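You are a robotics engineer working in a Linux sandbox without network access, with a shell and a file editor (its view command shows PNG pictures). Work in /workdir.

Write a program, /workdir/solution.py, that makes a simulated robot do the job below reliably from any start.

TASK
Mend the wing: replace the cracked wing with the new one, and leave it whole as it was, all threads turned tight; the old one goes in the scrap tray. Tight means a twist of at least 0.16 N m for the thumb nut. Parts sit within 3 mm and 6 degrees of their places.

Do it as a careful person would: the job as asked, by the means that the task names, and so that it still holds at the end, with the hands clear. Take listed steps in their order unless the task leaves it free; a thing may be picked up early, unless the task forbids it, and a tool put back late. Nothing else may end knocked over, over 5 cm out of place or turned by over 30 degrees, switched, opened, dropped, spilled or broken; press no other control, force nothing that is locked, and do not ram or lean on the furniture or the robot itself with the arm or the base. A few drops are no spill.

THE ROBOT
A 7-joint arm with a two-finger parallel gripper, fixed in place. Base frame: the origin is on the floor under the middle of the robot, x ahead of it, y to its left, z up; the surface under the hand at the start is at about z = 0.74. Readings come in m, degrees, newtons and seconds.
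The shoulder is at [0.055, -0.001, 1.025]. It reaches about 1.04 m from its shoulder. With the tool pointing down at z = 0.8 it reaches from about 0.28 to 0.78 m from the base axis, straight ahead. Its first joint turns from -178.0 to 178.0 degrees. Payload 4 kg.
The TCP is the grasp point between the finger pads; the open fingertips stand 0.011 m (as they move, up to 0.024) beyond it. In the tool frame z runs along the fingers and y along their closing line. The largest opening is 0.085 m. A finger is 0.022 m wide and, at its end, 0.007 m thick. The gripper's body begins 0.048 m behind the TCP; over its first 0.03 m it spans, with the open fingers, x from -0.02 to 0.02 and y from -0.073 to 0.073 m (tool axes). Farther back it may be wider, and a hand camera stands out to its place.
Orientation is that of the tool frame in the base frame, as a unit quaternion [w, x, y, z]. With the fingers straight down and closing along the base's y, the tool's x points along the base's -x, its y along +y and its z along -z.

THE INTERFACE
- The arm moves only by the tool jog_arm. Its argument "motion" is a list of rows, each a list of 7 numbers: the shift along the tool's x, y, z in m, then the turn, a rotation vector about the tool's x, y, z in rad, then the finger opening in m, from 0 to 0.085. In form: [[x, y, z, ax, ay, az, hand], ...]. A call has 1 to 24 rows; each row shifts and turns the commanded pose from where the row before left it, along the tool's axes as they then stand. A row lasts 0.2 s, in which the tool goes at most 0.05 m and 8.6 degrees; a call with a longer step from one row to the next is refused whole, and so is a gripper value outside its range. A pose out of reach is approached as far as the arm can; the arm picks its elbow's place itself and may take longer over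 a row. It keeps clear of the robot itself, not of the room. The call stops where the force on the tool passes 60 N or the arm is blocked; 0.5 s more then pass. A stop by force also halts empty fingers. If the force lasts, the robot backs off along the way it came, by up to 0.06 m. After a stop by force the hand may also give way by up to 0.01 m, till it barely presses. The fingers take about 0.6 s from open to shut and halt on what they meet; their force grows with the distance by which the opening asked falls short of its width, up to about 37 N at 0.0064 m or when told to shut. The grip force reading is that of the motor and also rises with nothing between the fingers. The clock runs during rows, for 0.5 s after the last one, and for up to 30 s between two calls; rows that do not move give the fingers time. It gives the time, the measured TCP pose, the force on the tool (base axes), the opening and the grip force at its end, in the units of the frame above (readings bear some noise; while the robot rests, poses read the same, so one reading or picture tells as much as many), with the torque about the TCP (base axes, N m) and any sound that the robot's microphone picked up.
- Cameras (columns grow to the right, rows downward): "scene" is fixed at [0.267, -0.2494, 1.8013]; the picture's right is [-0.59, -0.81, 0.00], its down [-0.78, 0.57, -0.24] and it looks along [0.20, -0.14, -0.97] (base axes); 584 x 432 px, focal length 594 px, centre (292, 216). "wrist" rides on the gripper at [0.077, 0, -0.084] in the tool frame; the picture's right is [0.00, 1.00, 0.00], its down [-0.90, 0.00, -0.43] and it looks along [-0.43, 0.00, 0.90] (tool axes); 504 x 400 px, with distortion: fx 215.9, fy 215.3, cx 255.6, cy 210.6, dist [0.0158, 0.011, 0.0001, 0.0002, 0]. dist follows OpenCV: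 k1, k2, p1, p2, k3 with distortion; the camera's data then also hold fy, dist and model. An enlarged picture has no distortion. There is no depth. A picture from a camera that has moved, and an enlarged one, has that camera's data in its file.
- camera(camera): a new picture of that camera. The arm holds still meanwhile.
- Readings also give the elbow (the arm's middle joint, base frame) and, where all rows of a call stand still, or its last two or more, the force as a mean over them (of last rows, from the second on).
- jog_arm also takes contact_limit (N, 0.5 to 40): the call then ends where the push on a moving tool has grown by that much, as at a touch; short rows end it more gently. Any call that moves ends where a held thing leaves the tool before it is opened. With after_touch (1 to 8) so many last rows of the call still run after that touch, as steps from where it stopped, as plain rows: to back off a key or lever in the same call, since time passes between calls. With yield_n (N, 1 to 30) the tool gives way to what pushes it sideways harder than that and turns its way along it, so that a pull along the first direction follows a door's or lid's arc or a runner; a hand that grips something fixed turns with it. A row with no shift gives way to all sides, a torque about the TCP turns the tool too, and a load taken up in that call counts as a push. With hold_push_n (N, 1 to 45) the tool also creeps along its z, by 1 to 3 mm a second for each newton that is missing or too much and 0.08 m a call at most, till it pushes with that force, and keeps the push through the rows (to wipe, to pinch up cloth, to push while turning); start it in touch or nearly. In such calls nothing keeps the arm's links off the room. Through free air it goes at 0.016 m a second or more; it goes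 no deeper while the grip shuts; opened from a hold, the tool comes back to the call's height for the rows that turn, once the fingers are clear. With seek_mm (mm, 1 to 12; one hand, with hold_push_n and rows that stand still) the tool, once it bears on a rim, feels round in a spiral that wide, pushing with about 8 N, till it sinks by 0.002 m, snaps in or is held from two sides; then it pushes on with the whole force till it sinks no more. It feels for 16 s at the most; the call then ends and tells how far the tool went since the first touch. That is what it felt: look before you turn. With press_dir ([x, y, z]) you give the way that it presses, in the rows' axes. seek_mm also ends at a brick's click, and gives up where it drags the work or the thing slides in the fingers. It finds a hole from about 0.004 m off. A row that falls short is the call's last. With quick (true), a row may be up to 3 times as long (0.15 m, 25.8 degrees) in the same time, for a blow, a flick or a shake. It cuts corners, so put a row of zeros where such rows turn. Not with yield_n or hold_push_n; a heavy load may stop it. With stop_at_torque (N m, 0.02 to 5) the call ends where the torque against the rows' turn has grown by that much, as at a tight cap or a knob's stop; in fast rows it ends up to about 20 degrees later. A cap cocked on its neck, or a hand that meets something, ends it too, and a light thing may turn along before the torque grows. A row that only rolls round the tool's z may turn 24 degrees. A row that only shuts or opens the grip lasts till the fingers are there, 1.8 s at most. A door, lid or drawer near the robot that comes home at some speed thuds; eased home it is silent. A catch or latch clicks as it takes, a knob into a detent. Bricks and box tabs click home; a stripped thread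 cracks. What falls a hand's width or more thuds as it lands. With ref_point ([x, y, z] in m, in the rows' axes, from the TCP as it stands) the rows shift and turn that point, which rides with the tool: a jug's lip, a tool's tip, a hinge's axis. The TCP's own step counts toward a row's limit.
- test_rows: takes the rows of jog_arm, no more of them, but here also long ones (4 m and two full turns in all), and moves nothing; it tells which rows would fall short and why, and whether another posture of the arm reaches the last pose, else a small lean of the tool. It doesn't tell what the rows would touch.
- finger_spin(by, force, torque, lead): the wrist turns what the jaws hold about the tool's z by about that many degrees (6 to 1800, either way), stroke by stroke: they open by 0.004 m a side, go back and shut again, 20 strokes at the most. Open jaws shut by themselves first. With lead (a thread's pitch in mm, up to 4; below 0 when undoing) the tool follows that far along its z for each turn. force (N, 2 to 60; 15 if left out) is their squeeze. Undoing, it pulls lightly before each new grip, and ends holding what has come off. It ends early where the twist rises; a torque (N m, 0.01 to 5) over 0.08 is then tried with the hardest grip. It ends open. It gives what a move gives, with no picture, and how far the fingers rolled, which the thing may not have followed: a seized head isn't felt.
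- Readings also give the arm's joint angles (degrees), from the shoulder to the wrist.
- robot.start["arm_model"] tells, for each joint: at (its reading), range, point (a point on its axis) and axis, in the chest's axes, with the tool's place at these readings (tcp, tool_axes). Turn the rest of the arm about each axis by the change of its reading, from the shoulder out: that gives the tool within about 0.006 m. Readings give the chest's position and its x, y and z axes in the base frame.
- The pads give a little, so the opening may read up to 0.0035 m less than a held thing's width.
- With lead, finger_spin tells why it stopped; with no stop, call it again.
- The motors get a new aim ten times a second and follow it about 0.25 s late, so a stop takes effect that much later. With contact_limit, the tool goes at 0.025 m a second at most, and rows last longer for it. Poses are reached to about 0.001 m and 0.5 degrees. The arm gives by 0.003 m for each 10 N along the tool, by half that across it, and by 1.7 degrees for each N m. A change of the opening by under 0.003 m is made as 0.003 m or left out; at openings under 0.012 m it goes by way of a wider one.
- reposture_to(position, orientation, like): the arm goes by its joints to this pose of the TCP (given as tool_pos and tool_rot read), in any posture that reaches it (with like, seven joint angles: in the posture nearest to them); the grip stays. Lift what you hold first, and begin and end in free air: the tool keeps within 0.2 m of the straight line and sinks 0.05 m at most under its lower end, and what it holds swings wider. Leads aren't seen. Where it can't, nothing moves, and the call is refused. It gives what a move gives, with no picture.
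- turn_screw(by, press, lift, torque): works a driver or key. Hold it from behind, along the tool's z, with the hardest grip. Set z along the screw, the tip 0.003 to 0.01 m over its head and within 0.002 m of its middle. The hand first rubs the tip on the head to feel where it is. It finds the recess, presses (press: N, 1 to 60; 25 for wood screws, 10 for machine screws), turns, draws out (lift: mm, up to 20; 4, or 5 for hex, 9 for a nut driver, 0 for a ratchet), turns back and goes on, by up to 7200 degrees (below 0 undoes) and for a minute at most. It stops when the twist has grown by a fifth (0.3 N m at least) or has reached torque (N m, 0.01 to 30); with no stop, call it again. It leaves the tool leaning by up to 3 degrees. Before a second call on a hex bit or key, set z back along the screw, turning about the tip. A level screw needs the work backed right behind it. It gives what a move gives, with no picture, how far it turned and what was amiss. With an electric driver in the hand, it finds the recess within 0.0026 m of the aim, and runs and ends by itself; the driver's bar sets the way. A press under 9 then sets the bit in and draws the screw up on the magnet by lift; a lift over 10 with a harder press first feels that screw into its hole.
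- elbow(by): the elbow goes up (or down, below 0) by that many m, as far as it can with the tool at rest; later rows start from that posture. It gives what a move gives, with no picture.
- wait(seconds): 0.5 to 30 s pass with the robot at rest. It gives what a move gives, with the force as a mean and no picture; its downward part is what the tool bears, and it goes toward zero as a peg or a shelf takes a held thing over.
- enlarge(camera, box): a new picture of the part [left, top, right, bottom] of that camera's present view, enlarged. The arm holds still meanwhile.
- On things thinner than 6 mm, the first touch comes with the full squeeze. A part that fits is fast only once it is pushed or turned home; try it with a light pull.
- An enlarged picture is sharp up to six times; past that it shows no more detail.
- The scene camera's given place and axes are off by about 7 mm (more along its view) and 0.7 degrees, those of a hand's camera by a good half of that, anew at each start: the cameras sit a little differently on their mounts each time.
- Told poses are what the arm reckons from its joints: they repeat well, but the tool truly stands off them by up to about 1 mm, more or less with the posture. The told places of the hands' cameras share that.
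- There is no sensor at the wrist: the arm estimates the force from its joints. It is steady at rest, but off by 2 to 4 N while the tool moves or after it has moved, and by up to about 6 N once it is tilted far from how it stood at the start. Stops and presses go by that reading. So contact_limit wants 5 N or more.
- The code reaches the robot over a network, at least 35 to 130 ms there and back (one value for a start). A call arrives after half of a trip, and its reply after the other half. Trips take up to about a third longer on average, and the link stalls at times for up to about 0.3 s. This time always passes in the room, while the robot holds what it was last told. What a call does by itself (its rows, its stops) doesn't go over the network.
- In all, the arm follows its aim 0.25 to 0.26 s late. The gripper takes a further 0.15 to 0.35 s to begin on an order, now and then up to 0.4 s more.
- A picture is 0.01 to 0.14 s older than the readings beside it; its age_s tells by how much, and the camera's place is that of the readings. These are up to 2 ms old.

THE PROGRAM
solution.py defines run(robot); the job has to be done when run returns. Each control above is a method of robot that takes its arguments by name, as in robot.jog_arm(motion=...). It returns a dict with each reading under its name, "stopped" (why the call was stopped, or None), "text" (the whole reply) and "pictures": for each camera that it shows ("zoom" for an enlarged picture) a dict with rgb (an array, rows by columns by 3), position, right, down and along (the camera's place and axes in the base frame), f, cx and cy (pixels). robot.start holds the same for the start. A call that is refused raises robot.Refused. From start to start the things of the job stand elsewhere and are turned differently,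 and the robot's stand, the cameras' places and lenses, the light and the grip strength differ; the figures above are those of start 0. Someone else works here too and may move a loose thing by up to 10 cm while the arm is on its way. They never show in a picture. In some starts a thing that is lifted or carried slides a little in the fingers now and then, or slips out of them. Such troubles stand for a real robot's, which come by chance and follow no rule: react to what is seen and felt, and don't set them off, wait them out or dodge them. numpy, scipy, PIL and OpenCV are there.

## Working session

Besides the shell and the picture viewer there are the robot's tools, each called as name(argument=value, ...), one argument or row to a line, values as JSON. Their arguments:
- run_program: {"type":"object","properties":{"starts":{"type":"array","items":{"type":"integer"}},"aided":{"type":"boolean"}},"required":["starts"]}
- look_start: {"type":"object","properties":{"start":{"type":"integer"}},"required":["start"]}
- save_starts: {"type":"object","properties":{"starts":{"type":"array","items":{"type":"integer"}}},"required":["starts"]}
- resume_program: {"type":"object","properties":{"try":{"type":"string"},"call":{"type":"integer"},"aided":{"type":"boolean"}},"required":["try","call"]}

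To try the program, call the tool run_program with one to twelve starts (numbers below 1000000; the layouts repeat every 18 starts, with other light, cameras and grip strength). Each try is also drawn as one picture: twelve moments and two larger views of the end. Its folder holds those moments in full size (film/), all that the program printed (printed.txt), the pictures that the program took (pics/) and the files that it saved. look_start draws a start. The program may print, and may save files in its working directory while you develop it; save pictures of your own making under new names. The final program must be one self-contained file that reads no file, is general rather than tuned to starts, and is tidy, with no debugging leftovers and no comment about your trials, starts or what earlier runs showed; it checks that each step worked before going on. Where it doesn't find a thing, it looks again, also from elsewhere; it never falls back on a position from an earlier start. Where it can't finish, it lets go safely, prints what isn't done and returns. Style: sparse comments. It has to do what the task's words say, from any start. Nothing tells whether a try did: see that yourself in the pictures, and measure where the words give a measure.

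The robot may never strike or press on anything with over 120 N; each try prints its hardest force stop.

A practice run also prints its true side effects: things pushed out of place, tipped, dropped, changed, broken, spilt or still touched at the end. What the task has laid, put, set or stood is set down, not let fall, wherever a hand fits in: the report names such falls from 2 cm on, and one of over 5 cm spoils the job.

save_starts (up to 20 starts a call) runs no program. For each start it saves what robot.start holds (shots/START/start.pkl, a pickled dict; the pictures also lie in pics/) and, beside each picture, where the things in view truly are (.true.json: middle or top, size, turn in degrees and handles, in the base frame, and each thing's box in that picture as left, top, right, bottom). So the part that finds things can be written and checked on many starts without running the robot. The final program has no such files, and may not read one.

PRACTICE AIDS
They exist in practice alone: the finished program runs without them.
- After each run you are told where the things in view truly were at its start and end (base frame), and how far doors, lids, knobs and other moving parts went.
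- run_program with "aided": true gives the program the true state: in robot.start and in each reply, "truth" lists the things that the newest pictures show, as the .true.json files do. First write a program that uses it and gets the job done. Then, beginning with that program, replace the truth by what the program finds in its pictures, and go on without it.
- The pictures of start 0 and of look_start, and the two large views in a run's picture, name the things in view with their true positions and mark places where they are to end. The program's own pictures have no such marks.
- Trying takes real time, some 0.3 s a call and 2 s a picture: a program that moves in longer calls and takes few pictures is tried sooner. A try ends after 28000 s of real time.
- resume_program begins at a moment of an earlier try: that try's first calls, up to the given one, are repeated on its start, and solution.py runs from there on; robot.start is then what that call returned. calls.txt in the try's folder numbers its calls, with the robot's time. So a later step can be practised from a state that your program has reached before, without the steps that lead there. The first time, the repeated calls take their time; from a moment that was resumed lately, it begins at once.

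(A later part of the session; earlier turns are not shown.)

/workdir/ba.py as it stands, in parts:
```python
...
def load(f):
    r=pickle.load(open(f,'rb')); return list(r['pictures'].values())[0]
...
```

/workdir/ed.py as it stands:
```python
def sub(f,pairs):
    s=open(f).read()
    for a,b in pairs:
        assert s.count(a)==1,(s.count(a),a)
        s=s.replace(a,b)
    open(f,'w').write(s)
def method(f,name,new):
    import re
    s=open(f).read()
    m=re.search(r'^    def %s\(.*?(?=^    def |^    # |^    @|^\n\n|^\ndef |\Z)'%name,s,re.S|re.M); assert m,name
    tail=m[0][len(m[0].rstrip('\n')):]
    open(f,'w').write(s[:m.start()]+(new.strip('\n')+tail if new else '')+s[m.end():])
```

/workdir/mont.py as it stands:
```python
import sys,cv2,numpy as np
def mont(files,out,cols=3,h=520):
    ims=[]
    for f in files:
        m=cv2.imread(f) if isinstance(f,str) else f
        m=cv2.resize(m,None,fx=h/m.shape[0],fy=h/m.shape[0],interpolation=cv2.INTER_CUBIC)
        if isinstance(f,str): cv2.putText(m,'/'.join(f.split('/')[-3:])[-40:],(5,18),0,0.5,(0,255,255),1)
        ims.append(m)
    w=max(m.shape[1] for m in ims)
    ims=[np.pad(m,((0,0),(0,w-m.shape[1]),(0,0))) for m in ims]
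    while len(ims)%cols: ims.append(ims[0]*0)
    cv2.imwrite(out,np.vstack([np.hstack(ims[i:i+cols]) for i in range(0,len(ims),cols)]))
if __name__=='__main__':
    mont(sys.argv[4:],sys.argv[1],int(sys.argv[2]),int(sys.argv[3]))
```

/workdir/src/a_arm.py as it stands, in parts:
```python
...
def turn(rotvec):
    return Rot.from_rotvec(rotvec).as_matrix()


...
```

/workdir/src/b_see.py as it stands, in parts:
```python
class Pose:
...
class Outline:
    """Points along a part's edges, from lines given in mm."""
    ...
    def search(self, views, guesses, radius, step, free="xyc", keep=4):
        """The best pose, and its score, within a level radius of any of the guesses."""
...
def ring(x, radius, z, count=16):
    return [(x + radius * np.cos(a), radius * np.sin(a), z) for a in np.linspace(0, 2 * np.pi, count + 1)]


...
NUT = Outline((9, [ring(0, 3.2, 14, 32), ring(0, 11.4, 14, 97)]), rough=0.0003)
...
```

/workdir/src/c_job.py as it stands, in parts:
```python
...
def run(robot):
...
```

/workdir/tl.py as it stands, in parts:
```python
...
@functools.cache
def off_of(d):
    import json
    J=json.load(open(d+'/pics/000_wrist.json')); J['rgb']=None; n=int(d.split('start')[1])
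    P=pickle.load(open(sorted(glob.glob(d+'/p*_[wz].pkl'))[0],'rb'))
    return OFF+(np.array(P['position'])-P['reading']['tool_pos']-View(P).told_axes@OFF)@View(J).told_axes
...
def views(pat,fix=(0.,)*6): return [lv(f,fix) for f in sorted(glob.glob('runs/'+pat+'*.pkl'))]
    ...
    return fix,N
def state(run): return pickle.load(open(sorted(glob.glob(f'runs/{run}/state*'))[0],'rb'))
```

View /workdir/v/a.png

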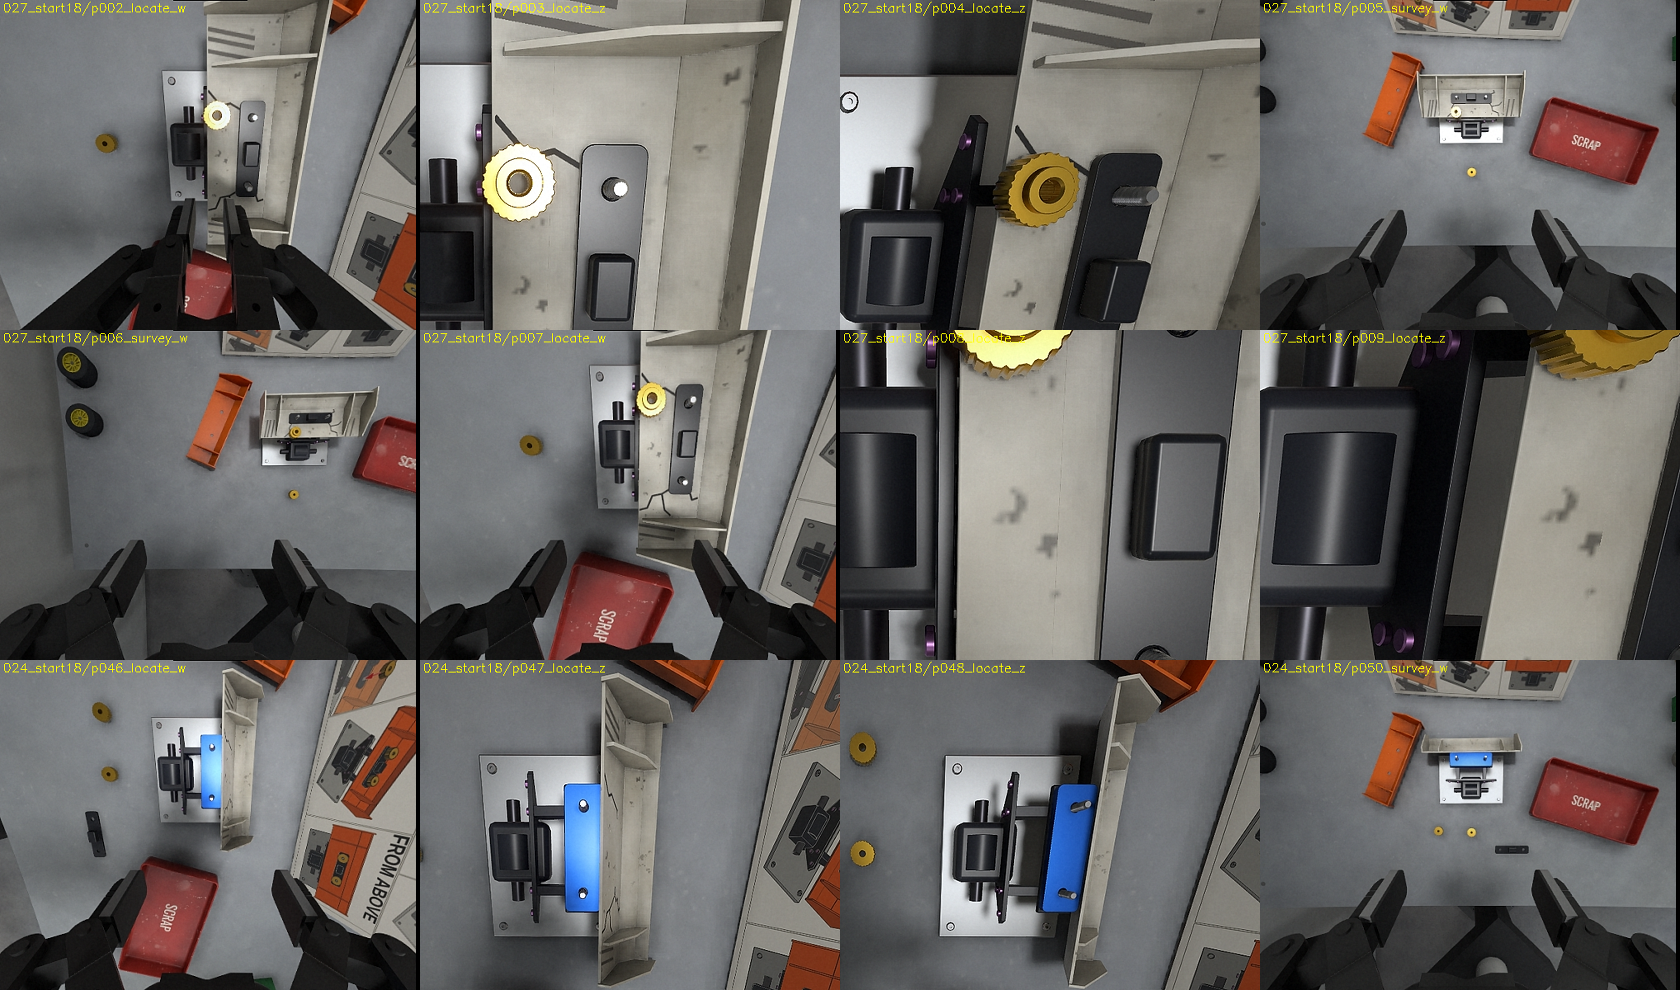

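```bash
cd /workdir && cat > slides.py <<'E'
import glob,re,sys,numpy as np
K={'first':'thumb','secon':'thumb','clamp':'wing ','new w':'new w','crack':'crack'}
for f in sorted(glob.glob('runs/%s/log.txt'%sys.argv[1])):
    held=None; out=[]
    for l in open(f):
        if l.startswith('>  pick'): name=l[9:14]
        if l.startswith('<  pick'): held=name; d0=None; n=0
        if held and ' Mz ' in l:
            p=np.array(eval(re.search(r'\[.*?\]',l)[0])); T=[(np.array(eval(x)),t) for x,t in re.findall(K[held]+r'(\[.*?\]) y\S+ t(\d+)',l)]; n+=1
            if l.startswith(('lower','let_go')): held=None; continue
            if T:
                d,t=min(((q-p,t) for q,t in T),key=lambda a:np.linalg.norm(a[0])); d=np.array([np.hypot(*d[:2]),d[2]])
                if d0 is not None and abs(d-d0).max()>0.002: out.append('%s %s#%d %s t%s'%(held,l.split()[0],n,((d-d0)*1000).round(),t))
                d0=d
    print(f[5:-8],out)
E
python3 slides.py '01[79]_*'
```

```text
017_start11 []
017_start16 ['new w over_studs#2 [-2. -2.] t4']
017_start4 []
017_start6 ['crack scrap_old_wing#2 [-1. -5.] t1']
017_start7 []
017_start8 []
019_start18 []
019_start19 ['crack scrap_old_wing#2 [ 0. -6.] t1']
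019_start20 []
019_start21 ['new w over_studs#2 [ 1. -6.] t1']
019_start22 []
019_start23 []
019_start24 []
019_start27 []
019_start28 ['clamp over_studs#5 [-1. -3.] t1']
019_start30 ['new w over_studs#2 [ 0. -4.] t0']
019_start31 ['crack scrap_old_wing#2 [0. 2.] t1', 'new w over_studs#2 [-0. -2.] t3']
019_start35 ['secon park#2 [1. 4.] t0']
```

```bash
cd /workdir && python3 - <<'E'
from ed import *
sub('tl.py',[("def off_of(d):\n","def off_of(d):\n    if not glob.glob(d+'/state*calibrate*'): d='runs/019_start'+d.split('start')[1]\n"),("def state(run): return pickle.load(open(sorted(glob.glob(f'runs/{run}/state*'))[0],'rb'))","def state(run): return pickle.load(open((glob.glob(f'runs/{run}/state*calib*')+glob.glob('runs/019_start'+run.split('start')[1]+'/state*calib*'))[0],'rb'))")])
exec(open('tl.py').read())
st=state('027_start18'); vs=views('027_start18/p00[34]',np.array(st['fix']))
X=turn([np.pi,0,0]); g=Pose((0.514,-0.326,0.826),X)
for r in (5.6,6,6.4,6.8):
    print(r,[round(Outline((9,[ring(0,3.2,0,32),ring(0,r,0,48),ring(0,11.4,h,97)]),rough=.0003).search(vs,[g],0.003,0.001,'xyz')[1],3) for h in (2,3,3.5,4,5)])
print(NUT.search(vs,[Pose((0.514,-0.326,0.812+d),np.eye(3)) for d in (0,-.003)],0.003,0.001,'xyz')[1])
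E
grep -h -B1 '^<  locate' runs/019_*/log.txt | grep search | awk '{n=$2; s=$(NF-1); sub(/.*,/,"",s); sub(/\)/,"",s); if(!(n in m)||s<m[n])m[n]=s; c[n]++; t[n]+=s} END{for(n in m)print n,c[n],m[n],t[n]/c[n]}'
```

```text
5.6 [np.float64(0.466), np.float64(0.445), np.float64(0.432), np.float64(0.416), np.float64(0.421)]
6 [np.float64(0.469), np.float64(0.451), np.float64(0.44), np.float64(0.426), np.float64(0.43)]
6.4 [np.float64(0.494), np.float64(0.49), np.float64(0.484), np.float64(0.475), np.float64(0.472)]
6.8 [np.float64(0.541), np.float64(0.555), np.float64(0.557), np.float64(0.552), np.float64(0.531)]
0.5176876537114662
126 37 0.7380 0.777011
129 25 0.5213 0.566816
132 13 0.6091 0.663546
271 39 0.5774 0.685549
```

```bash
cd /workdir && cat mk.sh && ./mk.sh && wc -l solution.py src/*.py && cat src/a_arm.py
```

```text
#!/bin/sh
cd /workdir
if [ "$1" = dbg ]; then cat src/a_arm.py src/b_see.py src/c_job.py src/x_dbg.py src/y_wrap.py $2 > solution.py; else cat src/a_arm.py src/b_see.py src/c_job.py > solution.py; fi
python3 -m py_compile solution.py
   997 solution.py
   167 src/a_arm.py
   239 src/b_see.py
   591 src/c_job.py
   113 src/x_aided.py
    34 src/x_dbg.py
    39 src/y_wrap.py
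    38 src/z_chaos.py
  2218 total
import copy

import cv2
import numpy as np
from scipy import ndimage as ndi
from scipy.optimize import least_squares
from scipy.spatial.transform import Rotation as Rot

UP = np.array([0.0, 0.0, 1.0])
TIPS = 0.0238           # fingertips beyond the TCP at small openings


class Trouble(Exception):
    pass


def wrap(deg):
    return (deg + 180.0) % 360.0 - 180.0


def heading(deg):
    return np.array([np.cos(np.radians(deg)), np.sin(np.radians(deg)), 0.0])


def bearing(v):
    return np.degrees(np.arctan2(v[1], v[0]))


def flat(v):
    return float(np.hypot(v[0], v[1]))


def at_height(p, z):
    return np.array([p[0], p[1], z])


def turn(rotvec):
    return Rot.from_rotvec(rotvec).as_matrix()


def rotvec(R):
    return Rot.from_matrix(R).as_rotvec()


def about_z(deg):
    return turn(np.radians(deg) * UP)


def pointing_down(yaw):
    return about_z(yaw) @ np.diag([1.0, -1.0, -1.0])


def yaw_and_lean(R):
    axis = np.cross(-UP, R[:, 2])
    size = np.linalg.norm(axis)
    lean = axis / max(size, 1e-9) * np.arctan2(size, -R[2, 2])
    return bearing((turn(-lean) @ R)[:, 0]), lean


class Arm:
    """Absolute moves on top of the relative rows; p and R are the commanded pose."""

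    def __init__(self, robot):
        self.robot = robot
        self.reading = start = robot.start
        model = start["arm_model"]
        joints = np.array(model["point"])
        self.shoulder = start["chest position"] + at_height(joints[0], joints[1][2]) @ np.array(start["chest axes"])
        self.reach = np.linalg.norm(joints[3] - joints[1]) + np.linalg.norm(joints[5] - joints[3]) - 0.007
        self.hand_length = np.linalg.norm(model["tcp"] - joints[5])
        self.hand = min(0.085, start["width"])
        self.p, self.R = self.pos, self.rot

    @property
    def pos(self):
        return np.array(self.reading["tool_pos"])

    @property
    def rot(self):
        return Rot.from_quat(np.roll(self.reading["tool_rot"], -1)).as_matrix()

    @property
    def width(self):
        return self.reading["width"]

    @property
    def push(self):
        return np.linalg.norm(self.reading["contact_force"])

    def wrist_angle(self, p, yaw):
        return wrap(yaw - bearing(p - self.shoulder))

    def reaching(self, p, R):
        """R, leant outward just as far as it takes to reach p."""
        axis = np.cross(heading(bearing(p - self.shoulder)), UP)
        for lean in np.radians(np.arange(0, 40, 0.1)):
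            leant = turn(lean * axis) @ R
            if np.linalg.norm(p - self.hand_length * leant[:, 2] - self.shoulder) < self.reach:
                return leant
        raise Trouble("a place is out of reach")

    def jog(self, rows, **options):
        """False if the rows were stopped or fell short."""
        rows = [[float(x) for x in row] for row in rows]
        for i in range(0, len(rows), 24):
            self.reading = self.robot.jog_arm(motion=rows[i:i + 24], **options)
            for row in rows[i:i + 24]:
                self.p, self.R = self.p + self.R @ row[:3], self.R @ turn(row[3:6])
            self.hand = row[6]
            if self.reading["stopped"] or "out of reach" in self.reading["text"]:
                self.p, self.R = self.pos, self.rot
                return False
        return True

    def rows(self, p, R, hand, step):
        """Rows of a straight move that keeps the last joint off its end stop."""
        (yaw0, lean0), (yaw1, lean1) = yaw_and_lean(self.R), yaw_and_lean(R)
        swing = (self.wrist_angle(p, yaw1) - self.wrist_angle(self.p, yaw0)
                 + wrap(bearing(p - self.shoulder) - bearing(self.p - self.shoulder)))
        angle = abs(swing) + np.degrees(np.linalg.norm(lean1 - lean0))
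        count = int(max(np.linalg.norm(p - self.p) / step, angle / 8.3)) + 1
        rows, here = [], self.R
        for share in np.arange(1, count + 1) / count:
            then = turn(lean0 + share * (lean1 - lean0)) @ pointing_down(yaw0 + share * swing)
            rows.append([*((p - self.p) / count @ here), *rotvec(here.T @ then), hand])
            here = then
        return rows

    def move(self, p, R=None, hand=None, step=0.035, rest=0, **options):
        R = self.reaching(p, self.R if R is None else R)
        hand = self.hand if hand is None else hand
        return self.jog(self.rows(p, R, hand, step) + [[0] * 6 + [hand]] * rest, **options)

    def rise(self, dz, **options):
        return self.move(self.p + dz * UP, **options)

    def settle(self, p, R, tolerance=0.0005, tries=6):
        """Small corrections are ignored by the arm, so each goes by way of a hop."""
        R = self.reaching(p, R)
        for _ in range(tries):
            if self.push > 10:
                return False
            off, twist = self.pos - self.p, rotvec(self.R.T @ self.rot)
            self.p = self.p + np.where(abs(off) > 0.001, off, 0.35 * off)
            self.R = self.R @ turn(np.where(abs(twist) > 0.008, twist, 0.5 * twist))
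            error = p - self.pos
            if flat(error) < tolerance and abs(error[2]) < 0.0009 and np.linalg.norm(rotvec(R.T @ self.rot)) < 0.009:
                break
            self.jog(self.rows(p + 0.002 * UP, R, self.hand, 0.01)
                     + [[*(-0.002 * UP @ R), 0, 0, 0, self.hand], [0] * 6 + [self.hand]])
        return np.linalg.norm(p - self.pos) < 0.0025

    def lift_elbow(self):
        """The elbow sags sideways over many moves, which would run the shoulder into its stops."""
        if abs(self.reading["joint angles"][2]) > 30:
            self.reading = self.robot.elbow(by=0.2)

    def unwind(self):
        self.jog(self.rolls(-self.reading["joint angles"][6] / 2, 0, self.hand))

    def fingers(self, opening):
        self.jog([[0] * 6 + [opening]] * 2)

    def rolls(self, deg, dz, hand):
        """Rows that turn the tool by deg about the vertical while it rises by dz."""
        count = int(abs(deg) / 23.9) + 1
        return [[0, 0, -dz / count, 0, 0, -np.radians(deg) / count, hand]] * count
```

```bash
cd /workdir && cat src/b_see.py
```

```text
class Pose:
    def __init__(self, p, R):
        self.p, self.R = np.asarray(p, float), R

    def at(self, *local):
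        return self.p + self.R @ local

    def local(self, points):
        return (points - self.p) @ self.R

    def then(self, inner):
        return Pose(self.at(*inner.p), self.R @ inner.R)

    def inverse(self):
        return Pose(-self.p @ self.R, self.R.T)

    def raised(self, dz):
        return Pose(self.p + dz * UP, self.R)

    def turned(self, deg):
        return Pose(self.p, self.R @ about_z(deg))

    @property
    def yaw(self):
        return bearing(self.R[:, 0])

    @property
    def tilt(self):
        return np.degrees(np.arccos(np.clip(self.R[2, 2], -1, 1)))


class View:
    """A picture and its camera; fix is the correction of the camera's place and axes."""

    def __init__(self, picture, place=None, fix=(0.0,) * 6):
        self.rgb = picture["rgb"]
        self.focal = np.array([picture["f"], picture.get("fy", picture["f"])])
        self.middle = np.array([picture["cx"], picture["cy"]]) - 0.5
        self.dist = picture.get("dist", (0.0, 0.0))
        self.told_axes = Rot.from_matrix(np.column_stack([picture[k] for k in ("right", "down", "along")])).as_matrix()
        self.told_place = np.array(picture["position"] if place is None else place)
        self.fix = fix
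        self.fields = {}

    @property
    def pose(self):
        return Pose(self.told_place, self.told_axes).then(Pose(self.fix[:3], turn(self.fix[3:])))

    def bulge(self, xy):
        r2 = np.minimum((xy ** 2).sum(-1, keepdims=True), 4.0)
        return 1 + self.dist[0] * r2 + self.dist[1] * r2 ** 2

    def project(self, points):
        q = self.pose.local(points)
        xy = q[..., :2] / np.maximum(q[..., 2:], 0.005)
        return xy * self.bulge(xy) * self.focal + self.middle

    def on_plane(self, pixels, z):
        xy = (np.asarray(pixels) - self.middle) / self.focal
        xy = xy / self.bulge(xy / self.bulge(xy / self.bulge(xy)))
        camera = self.pose
        ray = np.concatenate([xy, np.ones_like(xy[..., :1])], -1) @ camera.R.T
        return camera.p + ray * (z - camera.p[2]) / np.minimum(ray[..., 2:], -0.02)

    def scale(self, point):
        """Pixels per metre at that point."""
        return self.focal[0] / max(self.pose.local(point)[2], 0.02)

    def sample(self, image, pixels):
        pixels = np.clip(pixels, -9, 9999).astype(np.float32)
        return cv2.remap(image, pixels[..., 0], pixels[..., 1], cv2.INTER_LINEAR)

    def edges(self, blur):
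        """Edge directions as doubled-angle vectors, near unit length on any clear edge."""
        if not self.fields:
            image = cv2.GaussianBlur(np.sqrt(self.rgb.astype(np.float32) + 4), (0, 0), 1.0)
            gy, gx = np.gradient(image, axis=(0, 1))
            xx, yy, xy = (gx * gx).sum(2), (gy * gy).sum(2), (gx * gy).sum(2)
            size = np.sqrt(xx + yy) + 1e-6
            self.fields[0] = np.dstack([yy - xx, -2 * xy]) / (size * (size + 0.25))[..., None]
        blur = max(0.5, round(2 * blur) / 2)
        if blur not in self.fields:
            self.fields[blur] = cv2.GaussianBlur(self.fields[0], (0, 0), blur)
        return self.fields[blur]


class Outline:
    """Points along a part's edges, from lines given in mm."""

    def __init__(self, *groups, rough=0.0):
        self.rough = rough
        points, tangents = [], []
        for spacing, lines in groups:
            for line in lines:
                for a, b in zip(np.array(line[:-1], float), np.array(line[1:], float)):
                    length = np.linalg.norm(b - a)
                    count = max(1, round(length / spacing))
                    points += [a + (b - a) * (i + 0.5) / count for i in range(count)]
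                    tangents += [(b - a) / length] * count
        self.points, self.tangents = np.array(points) / 1000, np.array(tangents) / 1000

    def mirrored(self):
        other = copy.copy(self)
        other.points, other.tangents = self.points * (-1, 1, 1), self.tangents * (-1, 1, 1)
        return other

    def scores(self, views, ps, Rs, blur):
        """How well the outline lies on the pictures' edges at each pose; blur in metres."""
        points = self.points @ np.swapaxes(Rs, -1, -2) + ps[:, None]
        ahead = points + self.tangents @ np.swapaxes(Rs, -1, -2)
        total = 0.0
        for view in views:
            pixels = view.project(points)
            du, dv = np.moveaxis(view.project(ahead) - pixels, -1, 0)
            edge = view.sample(view.edges(max(blur, self.rough) * view.scale(ps.mean(0))), pixels)
            total = total + ((edge[..., 0] * (du * du - dv * dv) + edge[..., 1] * 2 * du * dv)
                             / (du * du + dv * dv + 1e-9)).mean(1)
        return total / len(views)

    def refine(self, views, pose, free="xyc", coarse=0.002, fine=0.00005):
        """Climbs to the best pose. free: shifts along (x, y, z) and turns about (a, b, c) the part's axes."""
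        grid = np.zeros((3 ** len(free), 6))
        grid[:, ["xyzabc".index(k) for k in free]] = np.indices((3,) * len(free)).reshape(len(free), -1).T - 1
        grid[:, 3:] /= np.sqrt(np.maximum((self.points ** 2).sum(1, keepdims=True) - self.points ** 2, 1e-4).max(0))
        grid = grid[np.argsort(abs(grid).sum(1))]
        step = coarse
        while step >= fine:
            turns = turn(step * grid[:, 3:])
            for _ in range(12):
                ps, Rs = pose.p + step * grid[:, :3] @ pose.R.T, pose.R @ turns
                best = self.scores(views, ps, Rs, step).argmax()
                pose = Pose(ps[best], Rs[best])
                if best == 0:
                    break
            step /= 2
        return pose, self.scores(views, pose.p[None], pose.R[None], 0)[0]

    def search(self, views, guesses, radius, step, free="xyc", keep=4):
        """The best pose, and its score, within a level radius of any of the guesses."""
        span = np.arange(-int(radius / step), int(radius / step) + 1) * step
        shifts = np.array([(x, y, 0.0) for x in span for y in span])
        peaks = []
        for guess in guesses:
            scores = self.scores(views, guess.p + shifts, guess.R[None], 0.6 * step).reshape(len(span), -1)
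            peaks += [(scores.flat[i], Pose(guess.p + shifts[i], guess.R))
                      for i in np.flatnonzero(scores == ndi.maximum_filter(scores, 3))]
        peaks.sort(key=lambda peak: -peak[0])
        return max((self.refine(views, pose, free, step / 2) for _, pose in peaks[:keep]), key=lambda fit: fit[1])


def ring(x, radius, z, count=16):
    return [(x + radius * np.cos(a), radius * np.sin(a), z) for a in np.linspace(0, 2 * np.pi, count + 1)]


def both_ends(x, profile):
    return [[(side * x, y, z) for y, z in profile] for side in (1, -1)]


def lengthwise(x, profile):
    return [[(-x, y, z), (x, y, z)] for y, z in profile]


def rectangle(x, y, z, corner):
    return both_ends(x, [(corner - y, z), (y - corner, z)]) + lengthwise(x - corner, [(y, z), (-y, z)])


def bores(radius, top):
    return [ring(32, radius, top, 24), ring(-32, radius, top, 24)]


def bores_from_one_end(radius, top):
    return bores(radius, top) + [line[8:17] for line in bores(radius, 0)]


WING_FOLDS = [(-40, 2), (19.7, 2), (38.1, 14.8), (38.1, 28.7), (40.6, 28.7)]
WING_PLATES = both_ends(109.1, [(-42, 12), (8, 38), (44, 38)]) + both_ends(73.4, [(-36, 6), (4, 24), (38, 28)])
WING = Outline((7, lengthwise(108, WING_FOLDS)), (5, WING_PLATES + bores(3.9, 2)))
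WING_AT_HAND = Outline((8, [[(-20, y, z), (85, y, z)] for y, z in WING_FOLDS[:2]]),
                       (8, [[(12, y, z), (85, y, z)] for y, z in WING_FOLDS[3:]]), (5, bores_from_one_end(3.9, 2)))
MOUNTED_WING = Outline((7, lengthwise(108, WING_FOLDS)), (5, WING_PLATES + bores(11.5, 20)))
CLAMP = Outline((3, rectangle(46, 11, 4, 4) + rectangle(11, 7, 15, 2) + bores(3.6, 4)))
CLAMP_AT_HAND = Outline((2, [[(18, y, 4), (42, y, 4)] for y in (11, -11)] + both_ends(46, [(-7, 4), (7, 4)])),
                        (3, bores_from_one_end(3.6, 4)))
NUT = Outline((9, [ring(0, 3.2, 14, 32), ring(0, 11.4, 14, 97)]), rough=0.0003)
TRAY = Outline((12, rectangle(137.5, 75, 36, 10) + rectangle(134.5, 72, 36, 10)))
TRAY_PAST_WING = Outline((12, rectangle(137.5, 75, 36, 10)[:3] + rectangle(134.5, 72, 36, 10)[:3]))


def colour(rgb, name):
    hue, saturation, value = cv2.split(cv2.cvtColor(cv2.blur(rgb, (2, 2)).astype(np.float32) / 255, cv2.COLOR_RGB2HSV))
    if name == "beige":
        warmth = cv2.blur(saturation * np.cos(np.radians(hue - 45)), (5, 5))
        return (abs(warmth - np.median(warmth[value > 0.3]) - 0.2) < 0.12) & (value > 0.25) & (saturation < 0.35)
    if name == "black":
        return (value < 0.55 * np.percentile(value, 75)) & (saturation * value < 0.1)
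    low, high = {"red": (-20, 8), "orange": (8, 31), "yellow": (33, 68)}[name]
    return (wrap(hue) > low) & (wrap(hue) < high) & (saturation > 0.35) & (value > 0.2)


def patches(view, tint, z, area):
    """Middles of the patches of that colour and about that area, as if at height z; likeliest first."""
    mask = cv2.morphologyEx(colour(view.rgb, tint).astype(np.uint8), cv2.MORPH_OPEN, np.ones((3, 3)))
    found = []
    for contour in cv2.findContours(mask, cv2.RETR_EXTERNAL, cv2.CHAIN_APPROX_SIMPLE)[0]:
        shape = view.on_plane(contour[:, 0], z)[:, :2].astype(np.float32)
        ratio = cv2.contourArea(shape) / area
        if 0.2 < ratio < 4:
            found.append((abs(np.log(ratio)), at_height(cv2.minAreaRect(shape)[0], z)))
    return [middle for _, middle in sorted(found, key=lambda patch: patch[0])]


class Eye:
    """The wrist camera. All its views share one correction, which calibration fills in."""

    def __init__(self, robot, arm):
        self.robot, self.arm, self.fix = robot, arm, np.zeros(6)
        self.in_tool = View(robot.start["pictures"]["wrist"], fix=self.fix)
        self.in_tool.told_place = (self.in_tool.told_place - arm.pos) @ arm.rot
        self.in_tool.told_axes = arm.rot.T @ self.in_tool.told_axes

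    def view(self, picture):
        view = View(picture, fix=self.fix)
        view.told_place = self.arm.pos + view.told_axes @ (self.in_tool.told_place @ self.in_tool.told_axes)
        return view

    def whole(self):
        return self.view(self.robot.camera(camera="wrist")["pictures"]["wrist"])

    def zoom(self, points, margin):
        points = Pose(self.arm.pos, self.arm.rot).local(np.atleast_2d(points))
        size = np.array(self.in_tool.rgb.shape[1::-1])
        around = np.vstack([points + margin * axis for axis in np.vstack([np.eye(3), -np.eye(3)])])
        pixels = np.clip(self.in_tool.project(around), 0, size)
        half = size / 2 * np.clip((np.ptp(pixels, axis=0) / size).max(), 1 / 6, 0.99)
        middle = np.clip((pixels.min(0) + pixels.max(0)) / 2, half, size - half)
        box = [int(round(x)) for x in (*(middle - half), *(middle + half))]
        return self.view(self.robot.enlarge(camera="wrist", box=box)["pictures"]["zoom"])
```

```bash
cd /workdir && sed -n 1,380p src/c_job.py
```

```text
# Heights over the table
WING_SEAT, CLAMP_SEAT, NUT_SEAT, NUT_LOOSE, STUD_TOP, TRAY_FLOOR = 0.070, 0.072, 0.0762, 0.0825, 0.088, 0.004
TRAVEL = 0.15

STUDS = (0.032, -0.032)
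PITCH = 0.001
SWING = 30              # degrees each way at which the fingers still clear the clamp's knob
TIGHT = 0.16
TOUCH = 6
WIDE = 0.085


class Lost(Trouble):
    """A part is not where, or not held as, it was thought to be."""


class Part:
    """Frame: the middle of the underside, x lengthwise, y to the rear. hold is where the fingertips go."""
    squeeze, sure = 0.0, 0.18

    def __init__(self, name, tint, pose=None):
        self.name, self.tint, self.pose = name, tint, pose


class Nut(Part):
    outline, at_hand, play = NUT, NUT, "xyz"
    size, grain, yaws = (0.024, 0.024, 0.014), 0.001, [0]
    hold, width, opening, squeeze = (0, 0, 0.0018), 0.0235, 0.031, 0.012
    twist = 0.0


class Clamp(Part):
    outline, at_hand, play = CLAMP, CLAMP_AT_HAND, "xyzbc"
    size, grain, yaws = (0.092, 0.022, 0.016), 0.002, range(0, 180, 5)
    hold, width, opening = (0, 0, 0.0056), 0.014, 0.026


class Wing(Part):
    outline, at_hand, play, sure = WING, WING_AT_HAND, "xyzbc", 0.35
    size, grain, yaws = (0.221, 0.086, 0.038), 0.004, range(0, 360, 4)
    hold, width, opening = (0, 0.0394, 0.0165), 0.0025, 0.016


class Tray(Part):
    outline = TRAY
    size, grain, yaws = (0.275, 0.15, 0.036), 0.005, range(0, 180, 4)


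class Job:
    def __init__(self, robot):
        self.robot = robot
        self.arm = Arm(robot)
        self.eye = Eye(robot, self.arm)
        self.table = 0.74
        self.mount = self.work_yaw = None
        self.held = self.grasp = None
        self.nuts = [Nut("first nut", "yellow"), Nut("second nut", "yellow")]
        self.clamp = Clamp("clamp", "black")
        self.old_wing, self.new_wing = Wing("cracked wing", "beige"), Wing("new wing", "orange")
        self.tray = Tray("scrap tray", "red")

    # Getting about

    @property
    def tool(self):
        return Pose(self.arm.pos, self.arm.rot)

    def go(self, p, R=None, **options):
        arrived = self.arm.move(p, R, **options)
        self.check_held()
        if not arrived:
            raise Lost("the arm was stopped on its way")

    def travel(self, p, R, hand=None):
        """Up to a height that clears the work, then over; ends at p or above it."""
        level = self.table + TRAVEL
        if self.arm.p[2] < level - 0.003:
            self.go(at_height(self.arm.p, level), step=0.01 if self.held else 0.035)
        self.go(at_height(p, max(level, p[2])), R, hand=hand, step=0.015 if self.held else 0.035, rest=2)
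        self.arm.lift_elbow()

    def camera_to(self, place, yaw, lean, hand=None):
        R = pointing_down(yaw) @ turn([0, np.radians(lean), 0])
        self.travel(place - R @ self.eye.in_tool.pose.p, R, None if self.held else hand)

    def survey(self, x=0.0, y=-0.13):
        self.camera_to(self.mount.at(x, y, 0.49), self.mount.yaw + 90, 20, WIDE)
        return self.eye.whole()

    # Finding things

    def spot_mount(self, view):
        """The grey wing with its two nuts, which tells it from the leaflet's orange ones."""
        orange, fits = colour(view.rgb, "orange").astype(np.float32), []
        for nut in patches(view, "yellow", self.table + STUD_TOP, 0.00045)[:12]:
            guesses = [Pose(at_height(nut, self.table + WING_SEAT) - x * heading(yaw), about_z(yaw))
                       for yaw in Wing.yaws for x in STUDS]
            pose, score = MOUNTED_WING.search([view], guesses, 0.004, 0.004, keep=2)
            floor = view.project(np.array([[pose.at(x, -0.02, 0) for x in (-0.05, 0, 0.05)]]))
            if score > 0.35 and view.sample(orange, floor).mean() < 0.5:
                fits.append((score, pose))
        return max(fits, key=lambda fit: fit[0])[1] if fits else None

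    def find_mount(self):
        scene = View(self.robot.start["pictures"]["scene"])
        seen = self.spot_mount(scene)
        ahead = bearing((seen.p if seen else scene.on_plane(scene.middle, self.table)) - self.arm.shoulder)
        self.arm.unwind()
        for aside, out in ((0, 0.5), (25, 0.54), (-25, 0.54), (-60, 0.5), (0, 0.44), (60, 0.5)):
            place = at_height(self.arm.shoulder + out * heading(ahead + aside), self.table + 0.49)
            self.camera_to(place, ahead + aside, 22, WIDE)
            wing = self.spot_mount(self.eye.whole())
            if wing:
                view = self.eye.zoom(wing.p, 0.13)
                wing, score = MOUNTED_WING.search([view], [wing, wing.turned(180)], 0.004, 0.002)
                if score > 0.3:
                    self.mount = wing.raised(-WING_SEAT)
                    self.work_yaw = min((wing.yaw, wing.yaw + 180), key=lambda y: abs(self.arm.wrist_angle(wing.p, y)))
                    return
        raise Trouble("the mounted wing was not found")

    def calibrate(self):
        """Looks at the nuts from several sides and solves for the mount's place and the camera's error together."""
        views, side = [], np.sign(wrap(self.work_yaw - self.mount.yaw - 90))
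        for yaw, lean, ahead, y, height in ((-90, 0, 0.03, 0.0, 0.15), (-90, 20, -0.02, -0.08, 0.17),
                                            (-125, 0, 0.05, 0.0, 0.2), (-20, 32, 0.0, -0.08, 0.19),
                                            (125, 10, 0.02, -0.04, 0.24), (90, 25, -0.03, 0.0, 0.17),
                                            (90, 0, 0.03, -0.08, 0.15), (90, -18, 0.075, 0.01, 0.125)):
            yaw = self.mount.yaw + 90 + side * yaw
            self.camera_to(self.mount.at(0, y, STUD_TOP + height) + ahead * heading(yaw), yaw, lean)
            views.append(self.eye.zoom([self.mount.at(x, 0, STUD_TOP) for x in STUDS], 0.03))
        first = self.mount

        def misses(state):
            self.mount, self.eye.fix[:] = Pose(first.p + state[:3], first.R @ turn(state[3] * UP)), state[4:]
            off = [(view.project(self.mount.at(*top)) - pixel) / view.scale(self.mount.at(*top)) / 0.0001
                   for view, top, pixel in sightings]
            return np.concatenate(off + [state[4:7] / 0.005, state[7:] / 0.01])

        state, height = np.zeros(10), Nut.size[2]
        for radius in (0.024, 0.003):
            fits = [(view, x, *NUT.search([view], [self.seat_of(NUT_SEAT, x)], radius, 0.001, "xy"))
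                    for view in views for x in STUDS]
            sightings = [(view, (x, 0, NUT_SEAT + height), view.project(nut.at(0, 0, height)))
                         for view, x, nut, score in fits if score > 0.2]
            state = least_squares(misses, state, x_scale=0.001, loss="soft_l1").x
            error = np.median(abs(misses(state)))
        if len(sightings) < 10 or error > 3:
            raise Trouble("the nuts could not be measured")
        self.table = self.mount.p[2]
        self.old_wing.pose, self.clamp.pose = self.seat_of(WING_SEAT), self.seat_of(CLAMP_SEAT)
        for nut, x in zip(self.nuts, STUDS):
            nut.pose = self.seat_of(NUT_SEAT, x)

    def seat_of(self, height, x=0.0):
        return Pose(self.mount.at(x, 0, height), self.mount.R)

    def sightings(self, part, view):
        places = patches(view, part.tint, self.table + part.size[2] / 2, part.size[0] * part.size[1])
        others = [view.on_plane(view.project(nut.pose.at(0, 0, 0.007)), self.table + 0.007)
                  for nut in self.nuts if part in self.nuts and nut is not part]
        return [p for p in places if self.mount.local(p)[1] < 0.17 and 0.2 < flat(p - self.arm.shoulder) < 0.85
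                and all(flat(p - other) > 0.012 for other in others)]

    def leads(self, part):
        """Places worth a close look: where the part last was, then what the surveys turn up."""
        if part.pose:
            yield part.pose.p
        for x, y in ((0, -0.13), (-0.22, -0.15), (0.22, -0.15), (0, -0.22)):
            yield from self.sightings(part, self.survey(x, y))[:3]

    def close_views(self, part, place):
        height = 0.23 + 0.45 * part.size[0]
        x, y, _ = self.mount.local(place)
        self.camera_to(self.mount.at(x, min(y - 0.15 * height, 0.0), height), self.work_yaw, 8)
        near = [p for p in self.sightings(part, self.eye.whole()) if flat(p - place) < 0.02 + 0.3 * part.size[0]]
        place = near[0] if near else place
        views = [self.eye.zoom(place, 0.03 + 0.55 * part.size[0])]
        self.camera_to(self.mount.at(x, y + (0.3 if y < -0.12 else -0.55) * height, height), self.work_yaw, 8)
        return views + [self.eye.zoom(place, 0.03 + 0.55 * part.size[0])], place

    def locate(self, part):
        for place in self.leads(part):
            views, place = self.close_views(part, place)
            for heights in ([0.0], np.arange(3 * part.grain, 0.09, 3 * part.grain)):
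                guesses = [Pose(at_height(place, self.table + z), about_z(yaw)) for z in heights for yaw in part.yaws]
                pose, score = part.outline.search(views, guesses, 0.015 + 4 * part.grain, part.grain, "xyzc")
                tilted, better = part.outline.refine(views, pose, "xyzabc", part.grain)
                if tilted.tilt > 4 and better > score + 0.03:
                    pose, score = tilted, better
                elif pose.p[2] < self.table + 0.003:
                    pose, score = part.outline.refine(views, Pose(at_height(pose.p, self.table), pose.R), coarse=0.0005)
                if score > 0.35:
                    part.pose = pose
                    return
        raise Trouble(f"the {part.name} was not found")

    def at_hand(self, part, guesses, radius, free):
        """Fits the part, at or in the fingers, to a new picture."""
        guess = guesses[0]
        outline = part.at_hand if guess.R[:, 0] @ self.arm.rot[:, 0] > 0 else part.at_hand.mirrored()
        view = self.eye.zoom(guess.p + np.clip(outline.points, -0.04, 0.04) @ guess.R.T, 0.012)
        return outline.search([view], guesses, radius, 0.001, free, keep=2)

    # Handling parts

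    def check_held(self):
        if self.held and self.arm.width < max(0.0012, self.held.width - 0.005):
            part, self.held = self.held, None
            part.pose = self.tool.then(self.grasp)
            raise Lost(f"the {part.name} slipped out of the fingers")

    def measure_grasp(self, free=None):
        """Parts may slide in the fingers, so their place in the hand is measured anew."""
        guesses = [self.tool.then(self.grasp).raised(dz) for dz in np.arange(-0.011, 0.005, 0.001)]
        pose, score = self.at_hand(self.held, guesses, 0.0 if free else 0.002, free or self.held.play)
        if score > 0.15:
            self.grasp = self.tool.inverse().then(pose)

    def grip_pose(self, part, yaw):
        return part.pose.then(Pose(part.hold + TIPS * UP, pointing_down(yaw)))

    def grip_yaw(self, part, goal):
        """The tool's turn on the part that suits the wrist both here and at the goal."""
        if isinstance(part, Nut):
            return self.work_yaw - part.pose.yaw

        def cost(yaw):
            here = self.arm.wrist_angle(part.pose.at(*part.hold), part.pose.yaw + yaw)
            there = self.arm.wrist_angle(goal.p, goal.yaw + yaw if isinstance(part, Wing) else self.work_yaw)
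            return abs(here - there) + 1000 * (abs(here) > 155)
        return min((0, 180), key=cost)

    def pick(self, part, goal):
        arm, yaw = self.arm, self.grip_yaw(part, goal)
        above = self.grip_pose(part, yaw).then(Pose(-0.02 * UP, np.eye(3)))
        self.travel(above.p, above.R, part.opening)
        self.go(above.p, above.R, step=0.02, rest=2)
        free, radius, sure = ("xy" if isinstance(part, Nut) else "xyc"), 0.006, part.sure
        if isinstance(part, Wing) and np.linalg.norm(part.pose.p - self.seat_of(WING_SEAT).p) < 0.004:
            free, radius, sure = "yc", 0.0, 0.1      # the studs hide the bores
        pose, score = self.at_hand(part, [part.pose], radius, free)
        if score < sure:
            raise Lost(f"the {part.name} is not where it was")
        part.pose = pose
        grip = self.grip_pose(part, yaw)
        if not any(arm.move(grip.p, grip.R, step=0.004, rest=1, contact_limit=TOUCH + 1) for _ in range(2)) \
                and np.linalg.norm(arm.pos - grip.p) > 0.004:
            raise Lost(f"the fingers met something at the {part.name}")
        arm.settle(grip.p, grip.R, 0.0007, 3)
        arm.fingers(part.squeeze)
        if abs(arm.width - part.width) > min(0.003, 0.6 * part.width):
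            raise Lost(f"the {part.name} was not gripped")
        self.held, self.grasp = part, self.tool.inverse().then(pose)
        clear = arm.p + (0.022 if pose.p[2] > self.table + 0.02 else 0.006) * UP
        for _ in range(3):
            lifted = arm.move(clear, step=0.003, contact_limit=TOUCH + 2)
            self.check_held()
            if lifted:
                return
        raise Lost(f"the {part.name} does not lift")

    def tool_for(self, target):
        """The tool's pose, leant if need be, that puts the held part at target."""
        R = level = target.R @ self.grasp.R.T
        for _ in range(3):
            R = self.arm.reaching(target.p - R @ self.grasp.p, level)
        return target.p - R @ self.grasp.p, R

    def nearest_turn(self, target, yaw):
        """target, turned as the held part's symmetry allows so that the tool comes nearest to yaw."""
        change = wrap(yaw - bearing((target.R @ self.grasp.R.T)[:, 0]))
        if isinstance(self.held, Nut):
            return target.turned(change)
        return target.turned(180) if isinstance(self.held, Clamp) and abs(change) > 90 else target

    def lower(self, z):
        """Lowers the held part until it bears on something; returns how far above z it stopped."""
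        for _ in range(2):
            gap = self.tool.then(self.grasp).p[2] - z
            self.arm.rise(-gap - 0.002, step=0.002, rest=1, contact_limit=TOUCH)
            self.check_held()
            if self.tool.then(self.grasp).p[2] - z > 0.002:
                self.measure_grasp("z")
            gap = self.tool.then(self.grasp).p[2] - z
            if gap < 0.002:
                break
        return gap

    def release(self):
        part, self.held = self.held, None
        part.pose = self.tool.then(self.grasp)
        self.arm.fingers(part.opening)
        self.arm.rise(0.025, step=0.01)

    def set_down(self, target, clearance):
        target = self.nearest_turn(target, self.work_yaw)
        self.travel(*self.tool_for(target))
        self.go(*self.tool_for(target.raised(clearance)), step=0.025)
        if self.lower(target.p[2]) > 0.012:
            raise Lost(f"something is in the way of the {self.held.name}")
        self.release()

    def over_studs(self, target, yaw):
        """Brings the held part down over the studs to target; it stays in the fingers."""
        target = self.nearest_turn(target, yaw)
        above = target.raised(self.table + STUD_TOP + 0.004 - target.p[2])
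        self.travel(*self.tool_for(above))
        self.go(*self.tool_for(above.raised(0.01)), rest=2)
        self.measure_grasp()
        for shift in [np.zeros(3)] + [r * heading(way) for r in (0.001, 0.002) for way in (0, 120, 240, 180, 300, 60)]:
            aim = Pose(above.at(*shift), above.R)
            self.go(*self.tool_for(aim), step=0.005, rest=2)
            self.measure_grasp()
            self.arm.settle(*self.tool_for(aim), 0.0004)
            gap = self.lower(target.p[2])
            if gap < 0.0025:
                return
            self.go(self.arm.p + (above.p[2] - target.p[2] - gap) * UP, step=0.003)
        raise Lost(f"the {self.held.name} does not go over the stud")

    # Parking

    def clutter(self, view, points):
        """Which of these points on the table show anything but bare table."""
        pixels = view.project(points)
        tinted = sum(colour(view.rgb, tint) for tint in ("red", "orange", "yellow"))
        busy = (tinted > 0) | (np.linalg.norm(view.edges(1.5), axis=2) > 0.3)
        return view.sample((~busy).astype(np.float32), pixels) < 0.5

    def free_spot(self, part):
        view = self.survey()
        x, y = np.mgrid[-0.36:0.36:0.004, -0.42:0.0:0.004]
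        points = self.mount.p + np.dstack([x, y, 0 * x]) @ self.mount.R.T
        taken = self.clutter(view, points) | ((abs(x) < 0.12) & (y > -0.09))
        taken = ndi.maximum_filter1d(taken, int(part.size[0] / 0.004), axis=0)
        room = np.minimum(ndi.distance_transform_edt(~taken) * 0.004, 0.055)
        reach = np.linalg.norm((points - self.arm.shoulder)[..., :2], axis=2)
        merit = np.where((reach > 0.27) & (reach < 0.66), room - 0.08 * np.hypot(x, y + 0.16), -1)
        best = np.unravel_index(merit.argmax(), merit.shape)
        if room[best] < 0.03:
            raise Trouble(f"there is no room to put the {part.name} down")
        return Pose(points[best], self.mount.R)

    def park(self, spot):
        part = self.held
        for _ in range(3):
            self.travel(*self.tool_for(self.nearest_turn(spot, self.work_yaw)))
            view = self.eye.whole()
            x, y = np.mgrid[-0.03:0.05:0.004, -0.04:0.04:0.004]
            pixels = view.project(spot.p + np.dstack([x, y, 0 * x]) @ about_z(self.work_yaw).T)
            if view.sample((colour(view.rgb, "red") | colour(view.rgb, "orange")).astype(np.float32), pixels).mean() < 0.03:
                return self.set_down(spot, 0.016)
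            spot = self.free_spot(part)
        raise Trouble(f"there is no room to put the {part.name} down")

    # Threads

    def nut_height(self, x):
        """How far the nut on that stud stands above its seat, seen from the hand around it."""
        guesses = [self.seat_of(NUT_SEAT + dz, x) for dz in np.arange(-0.002, 0.013, 0.001)]
        pose, score = self.at_hand(Nut, guesses, 0.0, "z")
        if score < 0.12:
            raise Lost("the nut is not on its stud")
        return pose.p[2] - self.table - NUT_SEAT

    def around_nut(self, x, height, yaw):
        """Sets the open fingers round the nut, by way of a lift if they are not nearly there."""
        arm = self.arm
        p, R = self.mount.at(x, 0, NUT_SEAT + height + 0.004 + TIPS), pointing_down(self.work_yaw + yaw)
        if arm.hand != Nut.opening:
            arm.fingers(Nut.opening)
        for attempt in range(3):
            if attempt or np.linalg.norm(arm.pos - p) > 0.004 or arm.push > 10:
                if flat(arm.pos - p) > 0.02:
                    self.travel(p, R)
                else:
                    arm.move(at_height(arm.p, p[2] + 0.016), step=0.005)
```

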